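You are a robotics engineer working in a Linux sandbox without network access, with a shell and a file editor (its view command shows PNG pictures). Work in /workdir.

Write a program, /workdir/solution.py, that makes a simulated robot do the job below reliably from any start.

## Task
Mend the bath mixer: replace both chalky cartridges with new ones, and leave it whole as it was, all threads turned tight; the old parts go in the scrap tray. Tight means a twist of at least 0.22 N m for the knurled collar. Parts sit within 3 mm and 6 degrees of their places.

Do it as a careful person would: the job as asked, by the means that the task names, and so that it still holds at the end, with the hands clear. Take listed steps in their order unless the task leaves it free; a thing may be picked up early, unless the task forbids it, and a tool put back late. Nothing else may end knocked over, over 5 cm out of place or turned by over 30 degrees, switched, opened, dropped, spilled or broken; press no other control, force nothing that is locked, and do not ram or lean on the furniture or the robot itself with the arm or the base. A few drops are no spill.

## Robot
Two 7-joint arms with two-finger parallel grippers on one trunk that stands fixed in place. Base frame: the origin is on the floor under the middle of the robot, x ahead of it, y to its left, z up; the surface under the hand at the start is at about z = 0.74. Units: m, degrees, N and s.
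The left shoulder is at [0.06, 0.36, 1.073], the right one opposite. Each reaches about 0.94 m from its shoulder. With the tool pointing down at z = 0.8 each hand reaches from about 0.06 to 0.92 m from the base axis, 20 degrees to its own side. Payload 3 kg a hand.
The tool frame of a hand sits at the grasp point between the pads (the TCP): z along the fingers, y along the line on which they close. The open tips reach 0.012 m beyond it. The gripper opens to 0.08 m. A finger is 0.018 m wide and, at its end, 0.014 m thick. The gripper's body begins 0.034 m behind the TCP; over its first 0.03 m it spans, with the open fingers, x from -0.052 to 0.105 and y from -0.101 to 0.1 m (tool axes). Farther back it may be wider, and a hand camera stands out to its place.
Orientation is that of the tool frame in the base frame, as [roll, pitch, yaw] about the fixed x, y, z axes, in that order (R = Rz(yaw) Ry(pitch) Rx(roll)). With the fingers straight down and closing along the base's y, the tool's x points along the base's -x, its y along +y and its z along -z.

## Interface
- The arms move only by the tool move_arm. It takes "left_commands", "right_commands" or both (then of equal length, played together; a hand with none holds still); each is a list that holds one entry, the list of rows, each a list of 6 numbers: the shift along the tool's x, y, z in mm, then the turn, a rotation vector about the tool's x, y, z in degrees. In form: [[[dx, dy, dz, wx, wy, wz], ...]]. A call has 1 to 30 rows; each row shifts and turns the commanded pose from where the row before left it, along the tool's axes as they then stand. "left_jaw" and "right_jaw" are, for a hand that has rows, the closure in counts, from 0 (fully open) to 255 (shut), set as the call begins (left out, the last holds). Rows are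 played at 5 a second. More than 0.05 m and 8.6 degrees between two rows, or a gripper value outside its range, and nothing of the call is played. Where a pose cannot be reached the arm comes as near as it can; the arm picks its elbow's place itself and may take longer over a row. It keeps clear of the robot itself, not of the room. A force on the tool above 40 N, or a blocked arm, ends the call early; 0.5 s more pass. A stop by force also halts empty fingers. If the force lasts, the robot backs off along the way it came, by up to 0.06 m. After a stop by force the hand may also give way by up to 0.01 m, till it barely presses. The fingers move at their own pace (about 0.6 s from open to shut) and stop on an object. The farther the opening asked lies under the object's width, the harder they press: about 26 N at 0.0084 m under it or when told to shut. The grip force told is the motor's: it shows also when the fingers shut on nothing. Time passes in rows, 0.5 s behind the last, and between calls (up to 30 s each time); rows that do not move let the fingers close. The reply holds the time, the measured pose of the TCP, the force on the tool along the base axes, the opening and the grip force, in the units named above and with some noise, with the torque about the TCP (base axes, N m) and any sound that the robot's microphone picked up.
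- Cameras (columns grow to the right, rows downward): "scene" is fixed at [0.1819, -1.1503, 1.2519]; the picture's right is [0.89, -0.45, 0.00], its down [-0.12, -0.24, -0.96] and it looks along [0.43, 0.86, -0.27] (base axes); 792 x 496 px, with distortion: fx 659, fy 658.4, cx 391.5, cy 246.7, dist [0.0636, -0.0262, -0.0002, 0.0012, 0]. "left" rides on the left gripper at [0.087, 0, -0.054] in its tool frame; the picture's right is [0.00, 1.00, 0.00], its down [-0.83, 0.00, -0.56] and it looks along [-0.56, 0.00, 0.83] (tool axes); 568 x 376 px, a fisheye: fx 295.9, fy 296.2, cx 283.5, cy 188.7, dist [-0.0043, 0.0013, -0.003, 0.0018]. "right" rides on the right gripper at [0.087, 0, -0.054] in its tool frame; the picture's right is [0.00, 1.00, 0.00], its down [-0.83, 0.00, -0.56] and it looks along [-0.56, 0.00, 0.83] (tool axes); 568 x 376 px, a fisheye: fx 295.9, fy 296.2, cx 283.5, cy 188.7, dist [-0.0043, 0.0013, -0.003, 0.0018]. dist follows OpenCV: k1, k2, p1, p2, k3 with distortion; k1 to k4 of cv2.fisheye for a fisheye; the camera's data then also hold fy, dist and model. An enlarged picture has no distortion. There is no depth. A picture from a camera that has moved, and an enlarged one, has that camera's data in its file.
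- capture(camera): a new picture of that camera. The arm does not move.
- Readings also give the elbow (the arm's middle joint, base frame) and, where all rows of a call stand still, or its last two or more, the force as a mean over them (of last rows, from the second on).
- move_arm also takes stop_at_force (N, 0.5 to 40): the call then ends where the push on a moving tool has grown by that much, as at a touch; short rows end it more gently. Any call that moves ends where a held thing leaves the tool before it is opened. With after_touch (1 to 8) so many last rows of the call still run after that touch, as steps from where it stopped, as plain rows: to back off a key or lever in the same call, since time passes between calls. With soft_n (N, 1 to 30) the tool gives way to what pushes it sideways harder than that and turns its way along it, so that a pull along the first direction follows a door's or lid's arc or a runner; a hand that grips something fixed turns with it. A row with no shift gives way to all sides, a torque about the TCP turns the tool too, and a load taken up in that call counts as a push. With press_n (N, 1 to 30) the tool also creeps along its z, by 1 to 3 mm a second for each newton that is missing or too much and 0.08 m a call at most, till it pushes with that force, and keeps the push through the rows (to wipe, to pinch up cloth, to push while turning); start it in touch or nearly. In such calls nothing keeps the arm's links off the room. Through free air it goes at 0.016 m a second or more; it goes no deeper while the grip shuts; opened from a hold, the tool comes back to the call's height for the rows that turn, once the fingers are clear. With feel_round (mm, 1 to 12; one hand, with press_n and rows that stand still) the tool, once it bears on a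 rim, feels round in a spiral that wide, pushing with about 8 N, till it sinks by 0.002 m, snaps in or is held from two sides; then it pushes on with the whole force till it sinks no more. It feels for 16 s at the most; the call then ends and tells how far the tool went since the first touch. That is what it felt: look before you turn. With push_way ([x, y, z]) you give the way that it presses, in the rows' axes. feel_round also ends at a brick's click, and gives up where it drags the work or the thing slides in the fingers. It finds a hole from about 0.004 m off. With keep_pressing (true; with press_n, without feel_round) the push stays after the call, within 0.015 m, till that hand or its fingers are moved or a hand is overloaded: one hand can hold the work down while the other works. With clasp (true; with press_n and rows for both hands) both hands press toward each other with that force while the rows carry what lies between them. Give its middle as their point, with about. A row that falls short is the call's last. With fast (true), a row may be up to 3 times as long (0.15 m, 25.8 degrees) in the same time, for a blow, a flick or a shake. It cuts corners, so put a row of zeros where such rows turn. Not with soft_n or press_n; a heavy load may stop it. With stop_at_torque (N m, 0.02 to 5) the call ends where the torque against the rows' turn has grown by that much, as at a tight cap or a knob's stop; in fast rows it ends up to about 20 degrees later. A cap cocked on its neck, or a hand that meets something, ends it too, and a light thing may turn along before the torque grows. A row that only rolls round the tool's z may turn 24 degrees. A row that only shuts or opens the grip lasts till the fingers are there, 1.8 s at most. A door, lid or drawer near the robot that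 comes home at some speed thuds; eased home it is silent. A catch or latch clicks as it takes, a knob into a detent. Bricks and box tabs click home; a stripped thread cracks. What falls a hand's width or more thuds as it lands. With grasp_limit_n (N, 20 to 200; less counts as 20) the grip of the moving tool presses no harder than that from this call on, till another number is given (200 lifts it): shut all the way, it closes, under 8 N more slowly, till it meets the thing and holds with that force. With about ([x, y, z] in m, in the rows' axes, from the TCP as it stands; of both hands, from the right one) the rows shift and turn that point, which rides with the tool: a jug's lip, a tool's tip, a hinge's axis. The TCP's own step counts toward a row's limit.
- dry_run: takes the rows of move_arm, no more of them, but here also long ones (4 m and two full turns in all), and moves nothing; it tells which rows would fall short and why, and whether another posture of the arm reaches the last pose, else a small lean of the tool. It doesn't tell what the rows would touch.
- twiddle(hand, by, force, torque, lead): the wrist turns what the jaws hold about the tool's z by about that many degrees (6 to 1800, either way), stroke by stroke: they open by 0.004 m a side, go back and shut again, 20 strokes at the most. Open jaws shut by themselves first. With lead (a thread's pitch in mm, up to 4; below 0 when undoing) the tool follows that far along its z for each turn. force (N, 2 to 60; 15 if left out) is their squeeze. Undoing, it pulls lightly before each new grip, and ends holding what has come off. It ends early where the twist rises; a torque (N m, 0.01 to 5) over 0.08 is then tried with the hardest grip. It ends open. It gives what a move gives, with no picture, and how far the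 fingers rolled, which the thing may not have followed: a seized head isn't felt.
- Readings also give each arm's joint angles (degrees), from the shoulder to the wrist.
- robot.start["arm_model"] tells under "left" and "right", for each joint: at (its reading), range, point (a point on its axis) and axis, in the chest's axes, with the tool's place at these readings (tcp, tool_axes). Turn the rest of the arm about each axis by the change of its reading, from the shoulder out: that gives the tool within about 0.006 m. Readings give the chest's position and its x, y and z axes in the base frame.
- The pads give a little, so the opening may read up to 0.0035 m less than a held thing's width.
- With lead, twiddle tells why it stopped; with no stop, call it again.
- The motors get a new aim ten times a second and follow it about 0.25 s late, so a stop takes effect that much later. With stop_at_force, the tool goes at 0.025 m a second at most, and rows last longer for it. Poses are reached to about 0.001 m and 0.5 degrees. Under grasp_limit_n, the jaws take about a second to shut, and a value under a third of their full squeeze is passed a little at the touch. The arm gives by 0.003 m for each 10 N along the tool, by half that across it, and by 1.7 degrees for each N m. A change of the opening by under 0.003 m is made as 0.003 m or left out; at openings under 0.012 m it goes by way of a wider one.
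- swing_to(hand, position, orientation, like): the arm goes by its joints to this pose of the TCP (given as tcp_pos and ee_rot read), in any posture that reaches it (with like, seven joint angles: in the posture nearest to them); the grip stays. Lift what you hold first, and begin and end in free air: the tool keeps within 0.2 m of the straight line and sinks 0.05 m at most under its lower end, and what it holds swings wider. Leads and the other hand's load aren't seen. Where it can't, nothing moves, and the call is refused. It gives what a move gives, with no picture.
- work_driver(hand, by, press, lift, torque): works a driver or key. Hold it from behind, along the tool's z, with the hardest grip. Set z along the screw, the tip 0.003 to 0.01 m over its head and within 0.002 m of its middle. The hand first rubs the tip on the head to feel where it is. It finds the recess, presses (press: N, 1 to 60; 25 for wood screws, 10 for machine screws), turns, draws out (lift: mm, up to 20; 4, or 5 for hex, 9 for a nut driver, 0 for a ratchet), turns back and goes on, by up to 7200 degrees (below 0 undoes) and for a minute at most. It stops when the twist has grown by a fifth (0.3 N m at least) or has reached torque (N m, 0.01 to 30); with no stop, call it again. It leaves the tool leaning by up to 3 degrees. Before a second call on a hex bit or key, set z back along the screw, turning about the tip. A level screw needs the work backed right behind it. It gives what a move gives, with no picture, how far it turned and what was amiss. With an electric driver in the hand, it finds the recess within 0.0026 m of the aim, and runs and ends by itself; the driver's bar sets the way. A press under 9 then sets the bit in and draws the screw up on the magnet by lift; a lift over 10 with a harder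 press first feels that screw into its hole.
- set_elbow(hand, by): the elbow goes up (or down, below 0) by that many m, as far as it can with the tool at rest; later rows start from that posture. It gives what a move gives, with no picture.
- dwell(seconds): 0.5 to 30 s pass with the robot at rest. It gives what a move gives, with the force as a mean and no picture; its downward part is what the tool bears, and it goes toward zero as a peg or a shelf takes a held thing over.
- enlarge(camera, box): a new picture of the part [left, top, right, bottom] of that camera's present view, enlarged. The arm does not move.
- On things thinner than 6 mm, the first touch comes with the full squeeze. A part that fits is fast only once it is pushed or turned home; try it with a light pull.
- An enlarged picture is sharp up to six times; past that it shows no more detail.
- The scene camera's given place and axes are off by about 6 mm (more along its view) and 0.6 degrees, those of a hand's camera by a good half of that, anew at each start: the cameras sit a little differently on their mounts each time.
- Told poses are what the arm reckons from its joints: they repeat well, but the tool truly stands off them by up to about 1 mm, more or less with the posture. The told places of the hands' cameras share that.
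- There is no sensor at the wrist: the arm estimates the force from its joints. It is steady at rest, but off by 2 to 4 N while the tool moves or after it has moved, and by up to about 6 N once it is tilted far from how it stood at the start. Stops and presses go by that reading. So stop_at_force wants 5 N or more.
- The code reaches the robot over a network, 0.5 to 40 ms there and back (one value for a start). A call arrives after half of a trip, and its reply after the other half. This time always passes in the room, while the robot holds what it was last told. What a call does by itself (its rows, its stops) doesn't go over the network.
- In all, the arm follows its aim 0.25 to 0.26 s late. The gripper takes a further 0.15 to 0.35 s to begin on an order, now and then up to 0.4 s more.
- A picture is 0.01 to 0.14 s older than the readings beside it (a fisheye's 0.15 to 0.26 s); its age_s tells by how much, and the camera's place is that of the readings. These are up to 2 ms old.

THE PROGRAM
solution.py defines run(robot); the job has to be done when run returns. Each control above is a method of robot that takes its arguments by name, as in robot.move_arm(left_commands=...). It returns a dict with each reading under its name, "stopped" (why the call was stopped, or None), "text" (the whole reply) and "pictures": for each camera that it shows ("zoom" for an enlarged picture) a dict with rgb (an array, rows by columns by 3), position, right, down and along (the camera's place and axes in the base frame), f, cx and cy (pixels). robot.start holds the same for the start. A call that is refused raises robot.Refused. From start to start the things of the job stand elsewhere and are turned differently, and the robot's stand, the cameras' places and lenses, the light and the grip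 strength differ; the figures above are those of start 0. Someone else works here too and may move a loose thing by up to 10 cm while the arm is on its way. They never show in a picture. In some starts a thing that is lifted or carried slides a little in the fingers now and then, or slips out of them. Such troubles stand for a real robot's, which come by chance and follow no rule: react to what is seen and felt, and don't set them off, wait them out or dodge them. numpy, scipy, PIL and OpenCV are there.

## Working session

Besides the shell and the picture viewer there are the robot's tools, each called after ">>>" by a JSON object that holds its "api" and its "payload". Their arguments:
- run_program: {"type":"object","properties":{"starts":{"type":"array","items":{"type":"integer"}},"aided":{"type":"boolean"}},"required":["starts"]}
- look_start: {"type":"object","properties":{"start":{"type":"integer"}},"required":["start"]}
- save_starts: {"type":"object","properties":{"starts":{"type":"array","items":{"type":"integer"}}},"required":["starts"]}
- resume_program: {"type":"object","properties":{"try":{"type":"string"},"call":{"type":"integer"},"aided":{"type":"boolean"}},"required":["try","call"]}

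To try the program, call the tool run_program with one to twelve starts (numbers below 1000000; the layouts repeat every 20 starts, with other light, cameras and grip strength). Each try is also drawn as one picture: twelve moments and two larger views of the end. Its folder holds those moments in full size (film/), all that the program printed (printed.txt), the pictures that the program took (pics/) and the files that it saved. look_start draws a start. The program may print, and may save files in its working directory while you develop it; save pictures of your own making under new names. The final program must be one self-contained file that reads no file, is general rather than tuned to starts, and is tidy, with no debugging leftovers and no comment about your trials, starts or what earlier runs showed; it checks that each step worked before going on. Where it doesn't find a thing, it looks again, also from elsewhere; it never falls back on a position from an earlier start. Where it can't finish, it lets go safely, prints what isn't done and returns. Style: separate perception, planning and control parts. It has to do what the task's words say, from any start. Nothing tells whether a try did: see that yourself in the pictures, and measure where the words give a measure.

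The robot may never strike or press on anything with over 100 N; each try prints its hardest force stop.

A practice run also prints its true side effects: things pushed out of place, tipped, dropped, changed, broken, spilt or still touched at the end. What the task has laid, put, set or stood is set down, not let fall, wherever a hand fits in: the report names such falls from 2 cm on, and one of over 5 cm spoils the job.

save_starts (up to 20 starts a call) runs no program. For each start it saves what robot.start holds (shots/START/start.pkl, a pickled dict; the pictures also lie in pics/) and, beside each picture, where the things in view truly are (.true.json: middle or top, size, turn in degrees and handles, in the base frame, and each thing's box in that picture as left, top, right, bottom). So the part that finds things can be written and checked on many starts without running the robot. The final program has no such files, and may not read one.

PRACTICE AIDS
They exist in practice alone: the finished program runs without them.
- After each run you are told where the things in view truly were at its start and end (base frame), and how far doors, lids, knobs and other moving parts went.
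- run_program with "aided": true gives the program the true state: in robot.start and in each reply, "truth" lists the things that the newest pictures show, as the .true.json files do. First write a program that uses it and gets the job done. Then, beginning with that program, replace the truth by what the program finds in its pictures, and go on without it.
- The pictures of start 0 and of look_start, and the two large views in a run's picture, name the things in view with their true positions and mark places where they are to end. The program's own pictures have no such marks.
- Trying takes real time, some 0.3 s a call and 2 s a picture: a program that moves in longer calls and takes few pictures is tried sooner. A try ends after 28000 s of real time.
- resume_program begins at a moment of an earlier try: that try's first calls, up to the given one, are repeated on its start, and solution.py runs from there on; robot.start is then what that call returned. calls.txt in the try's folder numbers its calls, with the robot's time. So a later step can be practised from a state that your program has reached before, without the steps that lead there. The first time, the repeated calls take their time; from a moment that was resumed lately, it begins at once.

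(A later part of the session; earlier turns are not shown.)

>>> {"api": "run_program", "payload": {"starts": [0,1,2,4,5,6,7,8,9,10,11,17], "aided": true}}

```text
start 0: the program ran to its end; ended at 1784 s after 737 calls; force stops 0; side effects: none; picture: runs/021_start0/film.png
truly, at the start (base frame, m): brass cartridge middle [0.798, 0.093, 0.772], turned -29.0 degrees; hot tap handle middle [0.73, 0.045, 0.863], turned -90.0 degrees; brass cartridge middle [0.69, 0.336, 0.772], turned 35.0 degrees; cold tap handle middle [0.73, -0.105, 0.863], turned -90.0 degrees; knurled collar middle [0.73, 0.045, 0.821], turned -90.0 degrees; knurled collar middle [0.73, -0.105, 0.821], turned -90.0 degrees; chalky cartridge middle [0.73, 0.045, 0.832], turned -90.0 degrees; chalky cartridge middle [0.73, -0.105, 0.832], turned -90.0 degrees; scrap tray top [0.853, -0.303, 0.744], turned -62.0 degrees; spares block middle [0.74, 0.24, 0.749], turned -90.0 degrees
truly, at the end (base frame, m): brass cartridge middle [0.73, -0.105, 0.832], turned -54.0 degrees; hot tap handle middle [0.73, 0.046, 0.862], turned -90.0 degrees; brass cartridge middle [0.73, 0.045, 0.832], turned 35.0 degrees; cold tap handle middle [0.731, -0.105, 0.862], turned -90.0 degrees; knurled collar middle [0.73, 0.045, 0.821], turned 114.0 degrees; knurled collar middle [0.73, -0.105, 0.821], turned -149.0 degrees; chalky cartridge middle [0.841, -0.283, 0.776], turned -45.0 degrees; chalky cartridge middle [0.825, -0.311, 0.776], turned -89.0 degrees; scrap tray top [0.853, -0.305, 0.744], turned -62.0 degrees
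Trying again, as the hot collar did not come along.
Trying again, as the cold collar slipped out.
The mixer is mended.

start 1: the simulator could not run this start; take another

start 2: the program did not end by itself; ended at 52 s after 43 calls; force stops 0; side effects: none; picture: runs/021_start2/film.png
truly, at the start (base frame, m): brass cartridge middle [0.619, 0.128, 0.772], turned 16.0 degrees; hot tap handle middle [0.78, 0.095, 0.863], turned -90.0 degrees; brass cartridge middle [0.736, 0.2, 0.772], turned -11.0 degrees; cold tap handle middle [0.78, -0.055, 0.863], turned -90.0 degrees; knurled collar middle [0.78, 0.095, 0.821], turned -90.0 degrees; knurled collar middle [0.78, -0.055, 0.821], turned -90.0 degrees; chalky cartridge middle [0.78, 0.095, 0.832], turned -90.0 degrees; chalky cartridge middle [0.78, -0.055, 0.832], turned -90.0 degrees; scrap tray top [0.636, -0.25, 0.744], turned -109.0 degrees; scrap tray middle [0.636, -0.25, 0.752], turned -109.0 degrees
truly, at the end (base frame, m): brass cartridge middle [0.619, 0.128, 0.772], turned 16.0 degrees; hot tap handle middle [0.78, 0.095, 0.863], turned -90.0 degrees; brass cartridge middle [0.736, 0.2, 0.772], turned -11.0 degrees; cold tap handle middle [0.78, -0.055, 0.863], turned -90.0 degrees; knurled collar middle [0.78, 0.095, 0.821], turned -90.0 degrees; knurled collar middle [0.78, -0.055, 0.821], turned -90.0 degrees; chalky cartridge middle [0.78, 0.095, 0.832], turned -90.0 degrees; chalky cartridge middle [0.78, -0.055, 0.832], turned -90.0 degrees; scrap tray top [0.636, -0.25, 0.744], turned -109.0 degrees; spares block middle [0.79, 0.29, 0.749], turned -90.0 degrees; leaflet middle [1.081, 0.019, 0.873], turned -86.0 degrees; scrap tray middle [0.636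, -0.25, 0.752], turned -109.0 degrees

start 4: the simulator could not run this start; take another

start 5: the program did not end by itself; ended at 70 s after 39 calls; force stops 0; side effects: none; picture: runs/021_start5/film.png
truly, at the start (base frame, m): brass cartridge middle [0.575, 0.118, 0.772], turned -124.0 degrees; hot tap handle middle [0.73, 0.045, 0.863], turned -90.0 degrees; brass cartridge middle [0.808, 0.336, 0.772], turned 106.0 degrees; cold tap handle middle [0.73, -0.105, 0.863], turned -90.0 degrees; knurled collar middle [0.73, 0.045, 0.821], turned -90.0 degrees; knurled collar middle [0.73, -0.105, 0.821], turned -90.0 degrees; chalky cartridge middle [0.73, 0.045, 0.832], turned -90.0 degrees; chalky cartridge middle [0.73, -0.105, 0.832], turned -90.0 degrees; scrap tray top [0.665, -0.239, 0.744], turned -85.0 degrees; scrap tray middle [0.665, -0.239, 0.752], turned -85.0 degrees
truly, at the end (base frame, m): brass cartridge middle [0.575, 0.118, 0.772], turned -124.0 degrees; hot tap handle middle [0.73, 0.045, 0.863], turned -90.0 degrees; brass cartridge middle [0.808, 0.336, 0.772], turned 106.0 degrees; cold tap handle middle [0.73, -0.105, 0.863], turned -90.0 degrees; knurled collar middle [0.73, 0.045, 0.821], turned -90.0 degrees; knurled collar middle [0.73, -0.105, 0.821], turned -90.0 degrees; chalky cartridge middle [0.73, 0.045, 0.832], turned -90.0 degrees; chalky cartridge middle [0.73, -0.105, 0.832], turned -90.0 degrees; scrap tray top [0.665, -0.239, 0.744], turned -85.0 degrees; spares block middle [0.74, 0.24, 0.749], turned -90.0 degrees; leaflet middle [0.957, -0.084, 0.873], turned -75.0 degrees; scrap tray middle [0.665, -0.239, 0.752], turned -85.0 degrees

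start 6: the program ran to its end; ended at 1771 s after 710 calls; force stops 0; side effects: none; picture: runs/021_start6/film.png
truly, at the start (base frame, m): brass cartridge middle [0.782, 0.051, 0.772], turned -161.0 degrees; hot tap handle middle [0.68, 0.095, 0.863], turned -90.0 degrees; brass cartridge middle [0.819, 0.362, 0.772], turned 152.0 degrees; cold tap handle middle [0.68, -0.055, 0.863], turned -90.0 degrees; knurled collar middle [0.68, 0.095, 0.821], turned -90.0 degrees; knurled collar middle [0.68, -0.055, 0.821], turned -90.0 degrees; chalky cartridge middle [0.68, 0.095, 0.832], turned -90.0 degrees; chalky cartridge middle [0.68, -0.055, 0.832], turned -90.0 degrees; scrap tray top [0.709, -0.294, 0.744], turned -56.0 degrees; spares block middle [0.69, 0.29, 0.749], turned -90.0 degrees; scrap tray middle [0.709, -0.294, 0.752], turned -56.0 degrees
truly, at the end (base frame, m): brass cartridge middle [0.68, -0.055, 0.832], turned -162.0 degrees; hot tap handle middle [0.679, 0.095, 0.862], turned -89.0 degrees; brass cartridge middle [0.68, 0.095, 0.832], turned 151.0 degrees; cold tap handle middle [0.68, -0.055, 0.862], turned -90.0 degrees; knurled collar middle [0.68, 0.095, 0.821], turned -37.0 degrees; knurled collar middle [0.68, -0.055, 0.821], turned -107.0 degrees; chalky cartridge middle [0.676, -0.286, 0.776], turned -89.0 degrees; chalky cartridge middle [0.732, -0.284, 0.776], turned -90.0 degrees; scrap tray top [0.71, -0.293, 0.744], turned -56.0 degrees; spares block middle [0.69, 0.29, 0.749], turned -90.0 degrees
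The mixer is mended.

start 7: the program ran to its end; ended at 1595 s after 633 calls; force stops 0; side effects: none; picture: runs/021_start7/film.png
truly, at the start (base frame, m): brass cartridge middle [0.78, 0.091, 0.772], turned 80.0 degrees; hot tap handle middle [0.68, 0.195, 0.863], turned -90.0 degrees; brass cartridge middle [0.574, 0.156, 0.772], turned 94.0 degrees; cold tap handle middle [0.68, 0.045, 0.863], turned -90.0 degrees; knurled collar middle [0.68, 0.195, 0.821], turned -90.0 degrees; knurled collar middle [0.68, 0.045, 0.821], turned -90.0 degrees; chalky cartridge middle [0.68, 0.195, 0.832], turned -90.0 degrees; chalky cartridge middle [0.68, 0.045, 0.832], turned -90.0 degrees; scrap tray top [0.609, -0.093, 0.744], turned -96.0 degrees; scrap tray middle [0.609, -0.093, 0.752], turned -96.0 degrees; spares block middle [0.69, 0.39, 0.749], turned -90.0 degrees
truly, at the end (base frame, m): brass cartridge middle [0.68, 0.045, 0.832], turned 80.0 degrees; hot tap handle middle [0.464, 0.181, 0.756], turned -108.0 degrees; brass cartridge middle [0.68, 0.195, 0.832], turned 140.0 degrees; cold tap handle middle [0.48, 0.119, 0.757], turned -45.0 degrees; knurled collar middle [0.68, 0.195, 0.821], turned -51.0 degrees; knurled collar middle [0.68, 0.045, 0.821], turned 95.0 degrees; chalky cartridge middle [0.582, -0.115, 0.776], turned -94.0 degrees; chalky cartridge middle [0.638, -0.095, 0.776], turned -90.0 degrees; scrap tray top [0.61, -0.094, 0.744], turned -96.0 degrees; spares block middle [0.69, 0.39, 0.749], turned -90.0 degrees
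Trying again, as the hot handle slipped out.
Trying again, as the cold collar did not come along.
Trying again, as no hand finds a way to move the hot handle.
Trying again, as no hand finds a way to move the hot handle.
Trying again, as no hand finds a way to move the hot handle.
Trying again, as no hand finds a way to move the hot handle.
Trying again, as no hand finds a way to move the hot handle.
Trying again, as no hand finds a way to move the hot handle.
Trying again, as no hand finds a way to move the hot handle.
Trying again, as no hand finds a way to move the hot handle.
Taking stock, as the hot handle did not get to its place.
Trying again, as no hand finds a way to move the hot handle.
Trying again, as no hand finds a way to move the hot handle.
Trying again, as no hand finds a way to move the hot handle.
Trying again, as no hand finds a way to move the hot handle.
Trying again, as no hand finds a way to move the hot handle.
Trying again, as no hand finds a way to move the hot handle.
Trying again, as no hand finds a way to move the hot handle.
Trying again, as no hand finds a way to move the hot handle.
Taking stock, as the hot handle did not get to its place.
Trying again, as no hand finds a way to move the hot handle.
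Trying again, as no hand finds a way to move the hot handle.
Trying again, as no hand finds a way to move the hot handle.
Trying again, as no hand finds a way to move the hot handle.
Trying again, as no hand finds a way to move the hot handle.
Trying again, as no hand finds a way to move the hot handle.
Trying again, as no hand finds a way to move the hot handle.
Trying again, as no hand finds a way to move the hot handle.
Taking stock, as the hot handle did not get to its place.
The hot tap has no handle in its place.
The cold tap has no handle in its place.

start 8: the program ran to its end; ended at 989 s after 351 calls; force stops 0; side effects: none; picture: runs/021_start8/film.png
truly, at the start (base frame, m): brass cartridge middle [0.788, 0.329, 0.772], turned -139.0 degrees; hot tap handle middle [0.68, 0.095, 0.863], turned -90.0 degrees; brass cartridge middle [0.567, 0.133, 0.772], turned 142.0 degrees; cold tap handle middle [0.68, -0.055, 0.863], turned -90.0 degrees; knurled collar middle [0.68, 0.095, 0.821], turned -90.0 degrees; knurled collar middle [0.68, -0.055, 0.821], turned -90.0 degrees; chalky cartridge middle [0.68, 0.095, 0.832], turned -90.0 degrees; chalky cartridge middle [0.68, -0.055, 0.832], turned -90.0 degrees; scrap tray top [0.619, -0.312, 0.744], turned -95.0 degrees; scrap tray middle [0.619, -0.312, 0.752], turned -95.0 degrees; leaflet middle [0.874, -0.058, 0.873], turned -90.0 degrees
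truly, at the end (base frame, m): brass cartridge middle [0.842, 0.262, 0.755], turned -143.0 degrees; hot tap handle middle [0.479, 0.18, 0.757], turned -135.0 degrees; brass cartridge middle [0.567, 0.133, 0.772], turned 142.0 degrees; cold tap handle middle [0.479, -0.14, 0.757], turned -135.0 degrees; knurled collar middle [0.479, 0.06, 0.75], turned 135.0 degrees; knurled collar middle [0.36, -0.139, 0.75], turned -159.0 degrees; chalky cartridge middle [0.598, -0.286, 0.776], turned -90.0 degrees; chalky cartridge middle [0.646, -0.321, 0.776], turned -90.0 degrees; scrap tray top [0.62, -0.312, 0.744], turned -96.0 degrees; scrap tray middle [0.62, -0.312, 0.752], turned -96.0 degrees; spares block middle [0.69, 0.29, 0.749], turned -90.0 degrees
Trying again, as the cold collar does not show in the fingers.
Trying again, as the new cartridge slipped out.
Trying again, as no hand finds a way to move the new cartridge.
Trying again, as no hand finds a way to move the new cartridge.
Trying again, as no hand finds a way to move the new cartridge.
Trying again, as no hand finds a way to move the new cartridge.
Trying again, as no hand finds a way to move the new cartridge.
Trying again, as no hand finds a way to move the new cartridge.
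Trying again, as no hand finds a way to move the new cartridge.
Taking stock, as the new cartridge did not get to its place.
Trying again, as no hand finds a way to move the new cartridge.
Trying again, as no hand finds a way to move the new cartridge.
Trying again, as no hand finds a way to move the new cartridge.
Trying again, as no hand finds a way to move the new cartridge.
Trying again, as no hand finds a way to move the new cartridge.
Trying again, as no hand finds a way to move the new cartridge.
Trying again, as no hand finds a way to move the new cartridge.
Trying again, as no hand finds a way to move the new cartridge.
Taking stock, as the new cartridge did not get to its place.
Trying again, as no hand finds a way to move the new cartridge.
Trying again, as no hand finds a way to move the new cartridge.
Trying again, as no hand finds a way to move the new cartridge.
Trying again, as no hand finds a way to move the new cartridge.
Trying again, as no hand finds a way to move the new cartridge.
Trying again, as no hand finds a way to move the new cartridge.
Trying again, as no hand finds a way to move the new cartridge.
Trying again, as no hand finds a way to move the new cartridge.
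Taking stock, as the new cartridge did not get to its place.
The hot tap has no new cartridge in its place.
The hot tap has no collar in its place.
The hot tap has no handle in its place.
The hot collar has not been tightened.
The cold tap has no new cartridge in its place.
The cold tap has no collar in its place.
The cold tap has no handle in its place.
The cold collar has not been tightened.

start 9: the program ran to its end; ended at 1672 s after 740 calls; force stops 0; side effects: none; picture: runs/021_start9/film.png
truly, at the start (base frame, m): brass cartridge middle [0.825, 0.276, 0.772], turned 78.0 degrees; hot tap handle middle [0.68, 0.095, 0.863], turned -90.0 degrees; brass cartridge middle [0.795, 0.161, 0.772], turned -139.0 degrees; cold tap handle middle [0.68, -0.055, 0.863], turned -90.0 degrees; knurled collar middle [0.68, 0.095, 0.821], turned -90.0 degrees; knurled collar middle [0.68, -0.055, 0.821], turned -90.0 degrees; chalky cartridge middle [0.68, 0.095, 0.832], turned -90.0 degrees; chalky cartridge middle [0.68, -0.055, 0.832], turned -90.0 degrees; scrap tray top [0.754, -0.243, 0.744], turned -112.0 degrees; spares block middle [0.69, 0.29, 0.749], turned -90.0 degrees; scrap tray middle [0.754, -0.243, 0.752], turned -112.0 degrees
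truly, at the end (base frame, m): brass cartridge middle [0.68, 0.095, 0.832], turned 78.0 degrees; hot tap handle middle [0.68, 0.095, 0.862], turned -90.0 degrees; brass cartridge middle [0.68, -0.055, 0.832], turned -142.0 degrees; cold tap handle middle [0.68, -0.055, 0.862], turned -90.0 degrees; knurled collar middle [0.68, 0.095, 0.821], turned -51.0 degrees; knurled collar middle [0.68, -0.055, 0.821], turned -104.0 degrees; chalky cartridge middle [0.723, -0.256, 0.776], turned -90.0 degrees; chalky cartridge middle [0.78, -0.253, 0.776], turned -90.0 degrees; scrap tray top [0.755, -0.243, 0.744], turned -112.0 degrees; spares block middle [0.69, 0.29, 0.749], turned -90.0 degrees
Trying again, as the hot collar slipped out.
Trying again, as the cold handle does not show in the fingers.
The mixer is mended.

start 10: the program ran to its end; ended at 1895 s after 741 calls; force stops 0; side effects: none; picture: runs/021_start10/film.png
truly, at the start (base frame, m): brass cartridge middle [0.781, 0.09, 0.772], turned -127.0 degrees; hot tap handle middle [0.68, 0.045, 0.863], turned -90.0 degrees; brass cartridge middle [0.742, -0.071, 0.772], turned 47.0 degrees; cold tap handle middle [0.68, -0.105, 0.863], turned -90.0 degrees; knurled collar middle [0.68, 0.045, 0.821], turned -90.0 degrees; knurled collar middle [0.68, -0.105, 0.821], turned -90.0 degrees; chalky cartridge middle [0.68, 0.045, 0.832], turned -90.0 degrees; chalky cartridge middle [0.68, -0.105, 0.832], turned -90.0 degrees; scrap tray top [0.618, -0.363, 0.744], turned -105.0 degrees; spares block middle [0.69, 0.24, 0.749], turned -90.0 degrees; scrap tray middle [0.618, -0.363, 0.752], turned -105.0 degrees
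truly, at the end (base frame, m): brass cartridge middle [0.68, 0.045, 0.832], turned -127.0 degrees; hot tap handle middle [0.68, 0.045, 0.862], turned -90.0 degrees; brass cartridge middle [0.68, -0.105, 0.832], turned 47.0 degrees; cold tap handle middle [0.68, -0.106, 0.862], turned -90.0 degrees; knurled collar middle [0.68, 0.045, 0.821], turned 112.0 degrees; knurled collar middle [0.68, -0.105, 0.821], turned -112.0 degrees; chalky cartridge middle [0.648, -0.346, 0.776], turned -90.0 degrees; chalky cartridge middle [0.61, -0.38, 0.776], turned -90.0 degrees; scrap tray top [0.618, -0.363, 0.744], turned -105.0 degrees; scrap tray middle [0.618, -0.363, 0.752], turned -105.0 degrees
The mixer is mended.

start 11: the program ran to its end; ended at 1260 s after 559 calls; force stops 1, the hardest at 40 N; side effects: none; picture: runs/021_start11/film.png
truly, at the start (base frame, m): brass cartridge middle [0.56, 0.26, 0.772], turned 158.0 degrees; hot tap handle middle [0.68, 0.095, 0.863], turned -90.0 degrees; brass cartridge middle [0.679, 0.194, 0.772], turned 77.0 degrees; cold tap handle middle [0.68, -0.055, 0.863], turned -90.0 degrees; knurled collar middle [0.68, 0.095, 0.821], turned -90.0 degrees; knurled collar middle [0.68, -0.055, 0.821], turned -90.0 degrees; chalky cartridge middle [0.68, 0.095, 0.832], turned -90.0 degrees; chalky cartridge middle [0.68, -0.055, 0.832], turned -90.0 degrees; scrap tray top [0.601, -0.221, 0.744], turned -117.0 degrees; scrap tray middle [0.601, -0.221, 0.752], turned -117.0 degrees; spares block middle [0.69, 0.29, 0.749], turned -90.0 degrees
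truly, at the end (base frame, m): brass cartridge middle [0.68, 0.096, 0.832], turned 158.0 degrees; hot tap handle middle [0.479, 0.18, 0.757], turned -135.0 degrees; brass cartridge middle [0.68, -0.055, 0.832], turned 33.0 degrees; cold tap handle middle [0.48, -0.121, 0.757], turned -45.0 degrees; knurled collar middle [0.482, 0.06, 0.75], turned -33.0 degrees; knurled collar middle [0.591, -0.122, 0.75], turned -163.0 degrees; chalky cartridge middle [0.634, -0.21, 0.776], turned -91.0 degrees; chalky cartridge middle [0.592, -0.243, 0.776], turned -90.0 degrees; scrap tray top [0.602, -0.221, 0.744], turned -117.0 degrees; scrap tray middle [0.602, -0.221, 0.752], turned -117.0 degrees; spares block middle [0.69, 0.29, 0.749], turned -90.0 degrees
Trying again, as the hot collar does not show in the fingers.
Trying again, as the cold collar slipped out.
Trying again, as the new cartridge has gone.
Trying again, as the new cartridge does not show in the fingers.
Trying again, as the cold collar has gone.
Trying again, as the cold collar has gone.
Trying again, as the cold collar has gone.
Trying again, as no hand finds a way to move the cold collar.
Trying again, as no hand finds a way to move the cold collar.
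Trying again, as no hand finds a way to move the cold collar.
Trying again, as no hand finds a way to move the cold collar.
Trying again, as no hand finds a way to move the cold collar.
Taking stock, as the cold collar did not get to its place.
Trying again, as no hand finds a way to move the cold collar.
Trying again, as no hand finds a way to move the cold collar.
Trying again, as no hand finds a way to move the cold collar.
Trying again, as no hand finds a way to move the cold collar.
Trying again, as no hand finds a way to move the cold collar.
Trying again, as no hand finds a way to move the cold collar.
Trying again, as no hand finds a way to move the cold collar.
Trying again, as no hand finds a way to move the cold collar.
Taking stock, as the cold collar did not get to its place.
Trying again, as no hand finds a way to move the cold collar.
Trying again, as no hand finds a way to move the cold collar.
Trying again, as no hand finds a way to move the cold collar.
Trying again, as no hand finds a way to move the cold collar.
Trying again, as no hand finds a way to move the cold collar.
Trying again, as no hand finds a way to move the cold collar.
Trying again, as no hand finds a way to move the cold collar.
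Trying again, as no hand finds a way to move the cold collar.
Taking stock, as the cold collar did not get to its place.
The hot tap has no collar in its place.
The hot tap has no handle in its place.
The hot collar has not been tightened.
The cold tap has no collar in its place.
The cold tap has no handle in its place.
The cold collar has not been tightened.

start 17: the program ran to its end; ended at 1682 s after 677 calls; force stops 0; side effects: none; picture: runs/021_start17/film.png
truly, at the start (base frame, m): brass cartridge middle [0.875, 0.303, 0.772], turned 77.0 degrees; hot tap handle middle [0.68, 0.095, 0.863], turned -90.0 degrees; brass cartridge middle [0.737, 0.19, 0.772], turned -98.0 degrees; cold tap handle middle [0.68, -0.055, 0.863], turned -90.0 degrees; knurled collar middle [0.68, 0.095, 0.821], turned -90.0 degrees; knurled collar middle [0.68, -0.055, 0.821], turned -90.0 degrees; chalky cartridge middle [0.68, 0.095, 0.832], turned -90.0 degrees; chalky cartridge middle [0.68, -0.055, 0.832], turned -90.0 degrees; scrap tray top [0.718, -0.303, 0.744], turned -78.0 degrees; spares block middle [0.69, 0.29, 0.749], turned -90.0 degrees; scrap tray middle [0.718, -0.303, 0.752], turned -78.0 degrees
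truly, at the end (base frame, m): brass cartridge middle [0.68, 0.095, 0.832], turned 105.0 degrees; hot tap handle middle [0.68, 0.095, 0.862], turned -90.0 degrees; brass cartridge middle [0.68, -0.055, 0.832], turned -99.0 degrees; cold tap handle middle [0.422, -0.233, 0.756], turned 35.0 degrees; knurled collar middle [0.68, 0.095, 0.821], turned -38.0 degrees; knurled collar middle [0.68, -0.055, 0.821], turned -106.0 degrees; chalky cartridge middle [0.737, -0.274, 0.776], turned -85.0 degrees; chalky cartridge middle [0.724, -0.336, 0.776], turned -81.0 degrees; scrap tray top [0.718, -0.303, 0.744], turned -78.0 degrees; spares block middle [0.69, 0.29, 0.749], turned -90.0 degrees
Trying again, as the cold handle slipped out.
Trying again, as the fingers missed the cold collar.
Trying again, as the cold collar has moved.
Trying again, as the hot collar slipped out.
Trying again, as no hand finds a way to move the cold handle.
Trying again, as no hand finds a way to move the cold handle.
Trying again, as no hand finds a way to move the cold handle.
Trying again, as no hand finds a way to move the cold handle.
Trying again, as no hand finds a way to move the cold handle.
Trying again, as no hand finds a way to move the cold handle.
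Trying again, as no hand finds a way to move the cold handle.
Trying again, as no hand finds a way to move the cold handle.
Taking stock, as the cold handle did not get to its place.
Trying again, as no hand finds a way to move the cold handle.
Trying again, as no hand finds a way to move the cold handle.
Trying again, as no hand finds a way to move the cold handle.
Trying again, as no hand finds a way to move the cold handle.
Trying again, as no hand finds a way to move the cold handle.
Trying again, as no hand finds a way to move the cold handle.
Trying again, as no hand finds a way to move the cold handle.
Trying again, as no hand finds a way to move the cold handle.
Taking stock, as the cold handle did not get to its place.
Trying again, as no hand finds a way to move the cold handle.
Trying again, as no hand finds a way to move the cold handle.
Trying again, as no hand finds a way to move the cold handle.
Trying again, as no hand finds a way to move the cold handle.
Trying again, as no hand finds a way to move the cold handle.
Trying again, as no hand finds a way to move the cold handle.
Trying again, as no hand finds a way to move the cold handle.
Trying again, as no hand finds a way to move the cold handle.
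Taking stock, as the cold handle did not get to its place.
The cold tap has no handle in its place.
```

```bash
cd /workdir; free -m; for s in 2 5; do echo == $s; tail -n 3 runs/021_start$s/log.txt | cut -c1-200; tail -n 3 runs/021_start$s/calls.txt | cut -c1-200; cat runs/021_start$s/printed.txt | tail -5; done; for s in 0 6 7 8 9 10 11 17; do tail -n 1 runs/021_start$s/log.txt; done; du -sh runs; df -h /workdir | tail -1
```

```text
               total        used        free      shared  buff/cache   available
Mem:            3984         374        3498          13         340        3610
Swap:              0           0           0
== 2
[38 t44]    mount [-0.3076  0.4704 -0.3874] [-0.0532 -0.0813 -0.0575] tap [0.7795 0.0958 0.7401] res [[-0.0, 0.2, -0.2], [0.1, -0.1, 0.3], [0.0, -0.1, 0.4], [-0.2, 0.1, 0.0], [-0.1, -0.4, -0.1], [0.1,
[39 t44]   fit19 fit_tap hot tap sup 0.67 [0.7794 0.0958 0.74  ] tilt 0.1 yaw -0 moved [-0.1 -0.  -0. ] err  1.4s
[39 t44]   fit20 check_on_tap hot handle sup 0.69 [0.7797 0.0958 0.8462] tilt 0.1 yaw -0 moved [ 0.1 -0.1  0.3] err [-0.4  0.8 -0.3] 1.3s
41 51.5 s move_arm
42 52.4 s move_arm
43 52.4 s enlarge
== 5
[38 t60]   fit18 fit_tap hot tap sup 0.61 [0.7299 0.0456 0.7403] tilt 0.3 yaw -0 moved [-0.5 -0.1  0.3] err  1.7s
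[38 t60] calibrate []
[38 t60]    mount [-0.5587 -1.974   3.4536] [ 0.3255 -0.1323 -0.0975] tap [0.7307 0.0459 0.74  ] res [[0.2, 0.2, -0.4], [0.1, -0.2, -0.2], [-0.1, -0.2, 0.1], [0.2, 0.5, 1.1], [-0.2, -0.2, -0.2], [-0.2
37 59.8 s move_arm
38 60.0 s enlarge
39 69.7 s enlarge
[737 t1784] end cpu 234.844901523 real 2589.6515946388245
[710 t1771] end cpu 211.00583994 real 2549.3563022613525
[633 t1595] end cpu 220.896288555 real 2519.117301940918
[351 t989] end cpu 171.655629701 real 1711.1188435554504
[740 t1672] end cpu 214.960520912 real 2582.7764711380005
[741 t1895] end cpu 226.026549369 real 2714.746808052063
[559 t1260] end cpu 314.312071202 real 2083.9313135147095
[677 t1682] end cpu 222.009658905 real 2512.347386598587
1.3G	runs
/dev/vda        252G  2.8G   79G   4% /
```

```bash
cd /workdir && for s in 0 7 8 9 11 17; do echo "=== $s"; grep -v "fit_tap\|calibrate\|  mount\|   dry\|take_stock" runs/021_start$s/log.txt | grep -B4 -A1 "PRINT.*\(slipped\|come along\|not show\)" | cut -c1-330; done
```

```text
=== 0
[157 t450] regrip ['left', 'hot tap']
[159 t452]   fit60 check_on_tap hot collar sup 0.77 [0.7298 0.0441 0.8183] tilt 0.2 yaw 0 moved [ 0.  -0.1  2. ] err [-0.2 -0.8  0.8] 0.5s
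[162 t459]    move_arm left {'stop_at_force': 12} p [0.7305, 0.0442, 0.8386] [-178.6, -0.5, 120.5] F [4.9, -2.1, -8.2] T [-0.12, -0.31, -0.15] w 0.0395 g 26.1  []
[163 t461]    move_arm left {} p [0.73, 0.0444, 0.8626] [-178.9, -0.5, 120.5] F [0.1, 0.9, -0.9] T [0.17, -0.24, -0.05] w 0.0074 g 26.4 STOP ['stopped in row 5 (left hand): the held thing left the tool; the commanded pose is now the measured one']
[164 t464] PRINT Trying again, as the hot collar did not come along.
[164 t464] find_again ['hot collar']
--
[456 t1082] fit_on ['right', 'cold collar', 'cold tap']
[460 t1091]   fit117 check_grip cold collar sup 0.77 [ 0.7303 -0.1049  0.8896] tilt 0.1 yaw 135 moved [-0.  -0.  -0.1] err [0.3 0.  0.1] 0.6s
[463 t1096]   fit119 check_grip cold collar sup 0.75 [ 0.7307 -0.1045  0.8358] tilt 0.1 yaw 135 moved [ 0.1 -0.1  0.3] err [0.7 0.5 0.3] 0.7s
[473 t1112]    move_arm right {} p [0.7315, -0.1084, 0.8502] [-178.9, -0.4, -179.8] F [-1.8, 1.5, -0.8] T [-0.22, -0.26, 0.01] w 0.0272 g 25.4 STOP ['stopped in row 3 (right hand): the held thing left the tool; the commanded pose is now the measured one']
[474 t1115] PRINT Trying again, as the cold collar slipped out.
[474 t1115] find_again ['cold collar']
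=== 7
[116 t250]   fit49 check_grip hot handle sup 0.68 [0.6802 0.196  0.8789] tilt 0.3 yaw 0 moved [0.3 0.2 0.8] err [0.2 0.1 0.4] 0.7s
[121 t256]    lost [] strays [] leaflet True
[121 t256] stand ['left', 'hot handle']
[122 t259]    move_arm left {} p [0.4799, 0.2798, 0.8561] [179.7, -0.7, -179.7] F [-1.1, 2.4, 2.0] T [-0.18, -0.17, 0.05] w 0.0 g 22.5 STOP ['heard: thud', 'stopped in row 8 (left hand): the held thing left the tool; the commanded pose is now the measured one']
[122 t259] PRINT Trying again, as the hot handle slipped out.
[122 t259] find_again ['hot handle']
--
[207 t650]   fit72 check_on_tap cold collar sup 0.86 [0.6805 0.0458 0.8184] tilt 0.3 yaw -0 moved [ 0.1 -0.1  2. ] err [0.5 0.8 0.9] 0.5s
[213 t660]    move_arm left {'stop_at_force': 12} p [0.6803, 0.0458, 0.839] [-179.2, -0.2, 136.7] F [-2.5, 0.1, 0.0] T [-0.05, -0.26, -0.18] w 0.0384 g 29.4 STOP ['stopped in row 8 (left hand): force']
[215 t670]    twiddle left {'by': -360, 'force': 40, 'lead': -2.0, 'torque': 1.5} p [0.6803, 0.0457, 0.8447] [179.5, -0.5, -83.1] F [-1.7, 0.7, 0.7] T [-0.08, -0.22, -0.15] w 0.0384 g 28.9 STOP ['fingers rolled: -140.0', 'strokes: 2', 'stopped: it has come off its thread and is still held']
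[216 t672]    move_arm left {} p [0.6807, 0.0466, 0.8913] [179.5, -0.5, -83.1] F [-2.2, -2.0, -0.9] T [0.23, -0.16, -0.06] w 0.0 g 21.2 STOP ['stopped in row 11 (left hand): the held thing left the tool; the commanded pose is now the measured one']
[217 t675] PRINT Trying again, as the cold collar did not come along.
[217 t675] find_again ['cold collar']
=== 8
[241 t771]    move_arm right {'stop_at_force': 12} p [0.6803, -0.0546, 0.8403] [179.5, -0.5, -104.4] F [-0.5, -1.8, 0.5] T [0.21, -0.18, -0.07] w 0.0384 g 26.6 STOP ['stopped in row 8 (right hand): force']
[243 t780]    twiddle right {'by': -360, 'force': 40, 'lead': -2.0, 'torque': 1.5} p [0.6801, -0.0552, 0.8461] [-180.0, 0.6, 65.5] F [0.8, -0.9, -0.8] T [0.0, 0.02, -0.08] w 0.0384 g 27.0 STOP ['fingers rolled: -170.0', 'strokes: 2', 'stopped: it has come off its thread and is still held']
[246 t785]   fit75 check_grip cold collar sup 0.44 [ 0.679  -0.0556  0.88  ] tilt 2.1 yaw -60 moved [-1.8 -0.9 -1.1] err [-1.1 -0.3  0.5] 0.8s
[246 t785]   fit76 check_grip cold collar sup 0.36 [ 0.6756 -0.0553  0.8775] tilt 5.0 yaw -60 moved [-3.1 -0.3 -3.7] err [-3.6 -0.1 -2.1] 1.7s
[246 t785] PRINT Trying again, as the cold collar does not show in the fingers.
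[251 t797]    lost [] strays [] leaflet True
--
[338 t942]    move_arm left {'stop_at_force': 9} p [0.7876, 0.3298, 0.7823] [179.9, 0.2, 180.0] F [-3.5, -2.2, 0.3] T [0.24, -0.16, -0.05] w 0.042 g 0.1  []
[341 t946]   fit95 check_grip new cartridge sup 0.82 [0.7874 0.3305 0.7609] tilt 0.4 yaw 0 moved [0.1 0.5 0.3] err [ 0.3  1.3 -0.1] 0.7s
[342 t946] fit_on ['left', 'new cartridge', 'hot tap']
[343 t949]    move_arm left {} p [0.7872, 0.33, 0.9407] [179.9, -0.1, -180.0] F [-1.3, -1.0, -0.1] T [0.24, 0.06, 0.07] w 0.0 g 21.0 STOP ['heard: thud', 'stopped in row 5 (left hand): the held thing left the tool; the commanded pose is now the measured one']
[343 t949] PRINT Trying again, as the new cartridge slipped out.
[343 t949] find_again ['new cartridge']
=== 9
[523 t1231]    move_arm left {'stop_at_force': 9} p [0.4806, 0.0596, 0.7602] [-180.0, 0.0, 179.9] F [1.0, 1.1, -0.6] T [-0.15, 0.12, -0.05] w 0.064 g 0.1  []
[527 t1236]   fit126 check_grip hot collar sup 0.77 [0.4801 0.0591 0.7597] tilt 0.2 yaw 45 moved [ 0.5 -0.1 -0.3] err [1.1 0.2 0.2] 0.6s
[528 t1236] fit_on ['left', 'hot collar', 'hot tap']
[529 t1239]    move_arm left {} p [0.48, 0.0601, 0.9182] [-180.0, 0.1, 180.0] F [1.3, 0.9, -1.2] T [0.16, 0.1, -0.04] w 0.0 g 20.2 STOP ['stopped in row 5 (left hand): the held thing left the tool; the commanded pose is now the measured one']
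[529 t1239] PRINT Trying again, as the hot collar slipped out.
[529 t1239] find_again ['hot collar']
--
[678 t1569]   fit158 check cold handle sup 0.59 [ 0.4802 -0.1403  0.74  ] tilt 0.1 yaw -45 moved [-0.2  0.   0. ] err [-0.9 -0.3 -0.5] 0.8s
[680 t1575]    move_arm right {'stop_at_force': 9} p [0.4798, -0.1408, 0.7595] [-179.7, 0.1, 179.9] F [0.7, -0.4, 0.8] T [0.04, 0.03, 0.16] w 0.0556 g 0.0  []
[686 t1582]   fit159 check_grip cold handle sup 0.44 [ 0.4816 -0.1406  0.7601] tilt 0.4 yaw -45 moved [ 1.8 -0.6 -0.1] err [ 1.5  0.3 -0.4] 0.6s
[686 t1582]   fit160 check_grip cold handle sup 0.42 [ 0.4817 -0.1406  0.7601] tilt 0.3 yaw -45 moved [ 1.9 -0.6 -0.1] err [ 1.6  0.3 -0.4] 1.3s
[686 t1582] PRINT Trying again, as the cold handle does not show in the fingers.
[687 t1582] fit_on ['right', 'cold handle', 'cold tap']
=== 11
[173 t482]    move_arm left {'stop_at_force': 12} p [0.6795, 0.0954, 0.839] [178.8, -0.6, 121.3] F [-0.6, 0.1, 0.0] T [-0.01, 0.01, 0.08] w 0.0395 g 31.5 STOP ['stopped in row 8 (left hand): force']
[175 t491]    twiddle left {'by': -360, 'force': 40, 'lead': -2.0, 'torque': 1.5} p [0.6797, 0.0948, 0.8443] [-179.0, 0.8, -78.7] F [1.0, -0.3, -2.2] T [0.08, 0.12, -0.17] w 0.0395 g 31.6 STOP ['fingers rolled: -160.0', 'strokes: 2', 'stopped: it has come off its thread and is still held']
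[178 t496]   fit61 check_grip hot collar sup 0.31 [0.6787 0.094  0.8809] tilt 1.8 yaw -60 moved [-1.8 -1.   1.7] err [-1.1 -1.3  1.4] 0.8s
[178 t496]   fit62 check_grip hot collar sup 0.33 [0.6842 0.0982 0.8769] tilt 5.7 yaw -60 moved [ 2.1  1.9 -2.5] err [ 3.5  2.6 -2.6] 1.9s
[178 t496] PRINT Trying again, as the hot collar does not show in the fingers.
[183 t504]    lost [] strays [] leaflet True
--
[234 t714]   fit77 check_on_tap cold collar sup 0.81 [ 0.6801 -0.0544  0.8182] tilt 0.2 yaw -0 moved [-0.2 -0.   0. ] err [0.1 0.6 0.7] 0.4s
[238 t722]    move_arm right {'stop_at_force': 12} p [0.6798, -0.0547, 0.8446] [-179.6, -0.8, 15.6] F [-0.5, 0.2, 0.2] T [0.06, 0.17, 0.05] w 0.039 g 31.9  []
[240 t726]   fit78 check_grip cold collar sup 0.74 [ 0.6804 -0.0546  0.879 ] tilt 0.2 yaw -0 moved [-0.6 -0.  -0.3] err [-0.6  0.4  0.5] 0.8s
[243 t731]    move_arm right {} p [0.5905, -0.1124, 0.9237] [-179.4, 0.2, -52.1] F [-1.1, -0.2, -0.3] T [-0.03, 0.15, 0.02] w 0.0 g 23.8 STOP ['heard: thud', 'stopped in row 9 (right hand): the held thing left the tool; the commanded pose is now the measured one']
[243 t731] PRINT Trying again, as the cold collar slipped out.
[243 t731] find_again ['cold collar']
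--
[404 t973]   fit107 check new cartridge sup 0.82 [ 0.4005 -0.0204  0.7404] tilt 0.1 yaw -0 moved [-0.4  0.   0.4] err [0.4 0.7 0.4] 0.7s
[406 t979]    move_arm right {'stop_at_force': 9} p [0.4005, -0.0207, 0.7831] [179.9, -0.1, 180.0] F [-1.3, 0.7, 1.3] T [-0.02, -0.11, 0.2] w 0.042 g 0.1  []
[414 t989]   fit108 check_grip new cartridge sup 0.40 [ 0.3993 -0.0198  0.7619] tilt 0.6 yaw -0 moved [-1.   0.8  2.2] err [-0.5 -0.   1.9] 0.7s
[414 t989]   fit109 check_grip new cartridge sup 0.37 [ 0.3987 -0.0198  0.7627] tilt 0.6 yaw -0 moved [-1.6  0.7  3. ] err [-1.2 -0.1  2.7] 1.4s
[414 t989] PRINT Trying again, as the new cartridge does not show in the fingers.
[415 t989] fit_on ['right', 'new cartridge', 'cold tap']
=== 17
[93 t252]   fit43 check_grip cold handle sup 0.67 [ 0.6807 -0.0546  0.8799] tilt 0.2 yaw -0 moved [-0.1  0.5  0.4] err [0.6 0.4 1.4] 0.7s
[98 t258]    lost [] strays [] leaflet True
[98 t258] stand ['right', 'cold handle']
[99 t261]    move_arm right {} p [0.4798, -0.1402, 0.842] [-180.0, 0.0, -179.5] F [0.0, -1.8, -2.4] T [0.21, -0.06, 0.0] w 0.0 g 28.6 STOP ['heard: thud', 'stopped in row 10 (right hand): the held thing left the tool; the commanded pose is now the measured one']
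[99 t261] PRINT Trying again, as the cold handle slipped out.
[99 t261] find_again ['cold handle']
--
[528 t1345]    move_arm left {'stop_at_force': 9} p [0.4803, 0.0606, 0.7609] [-180.0, -0.1, -179.8] F [1.3, -1.3, -0.8] T [-0.1, 0.2, 0.05] w 0.064 g 0.0  []
[532 t1351]   fit135 check_grip hot collar sup 0.75 [0.4803 0.0608 0.7596] tilt 0.3 yaw 60 moved [ 1.2  0.3 -0.2] err [1.2 0.8 0.1] 0.6s
[533 t1351] fit_on ['left', 'hot collar', 'hot tap']
[534 t1353]    move_arm left {} p [0.4784, 0.0602, 0.9189] [-180.0, -0.1, -179.8] F [2.3, -0.8, -2.1] T [-0.07, 0.09, -0.07] w 0.0 g 27.1 STOP ['heard: thud', 'stopped in row 5 (left hand): the held thing left the tool; the commanded pose is now the measured one']
[534 t1353] PRINT Trying again, as the hot collar slipped out.
[534 t1353] find_again ['hot collar']
```

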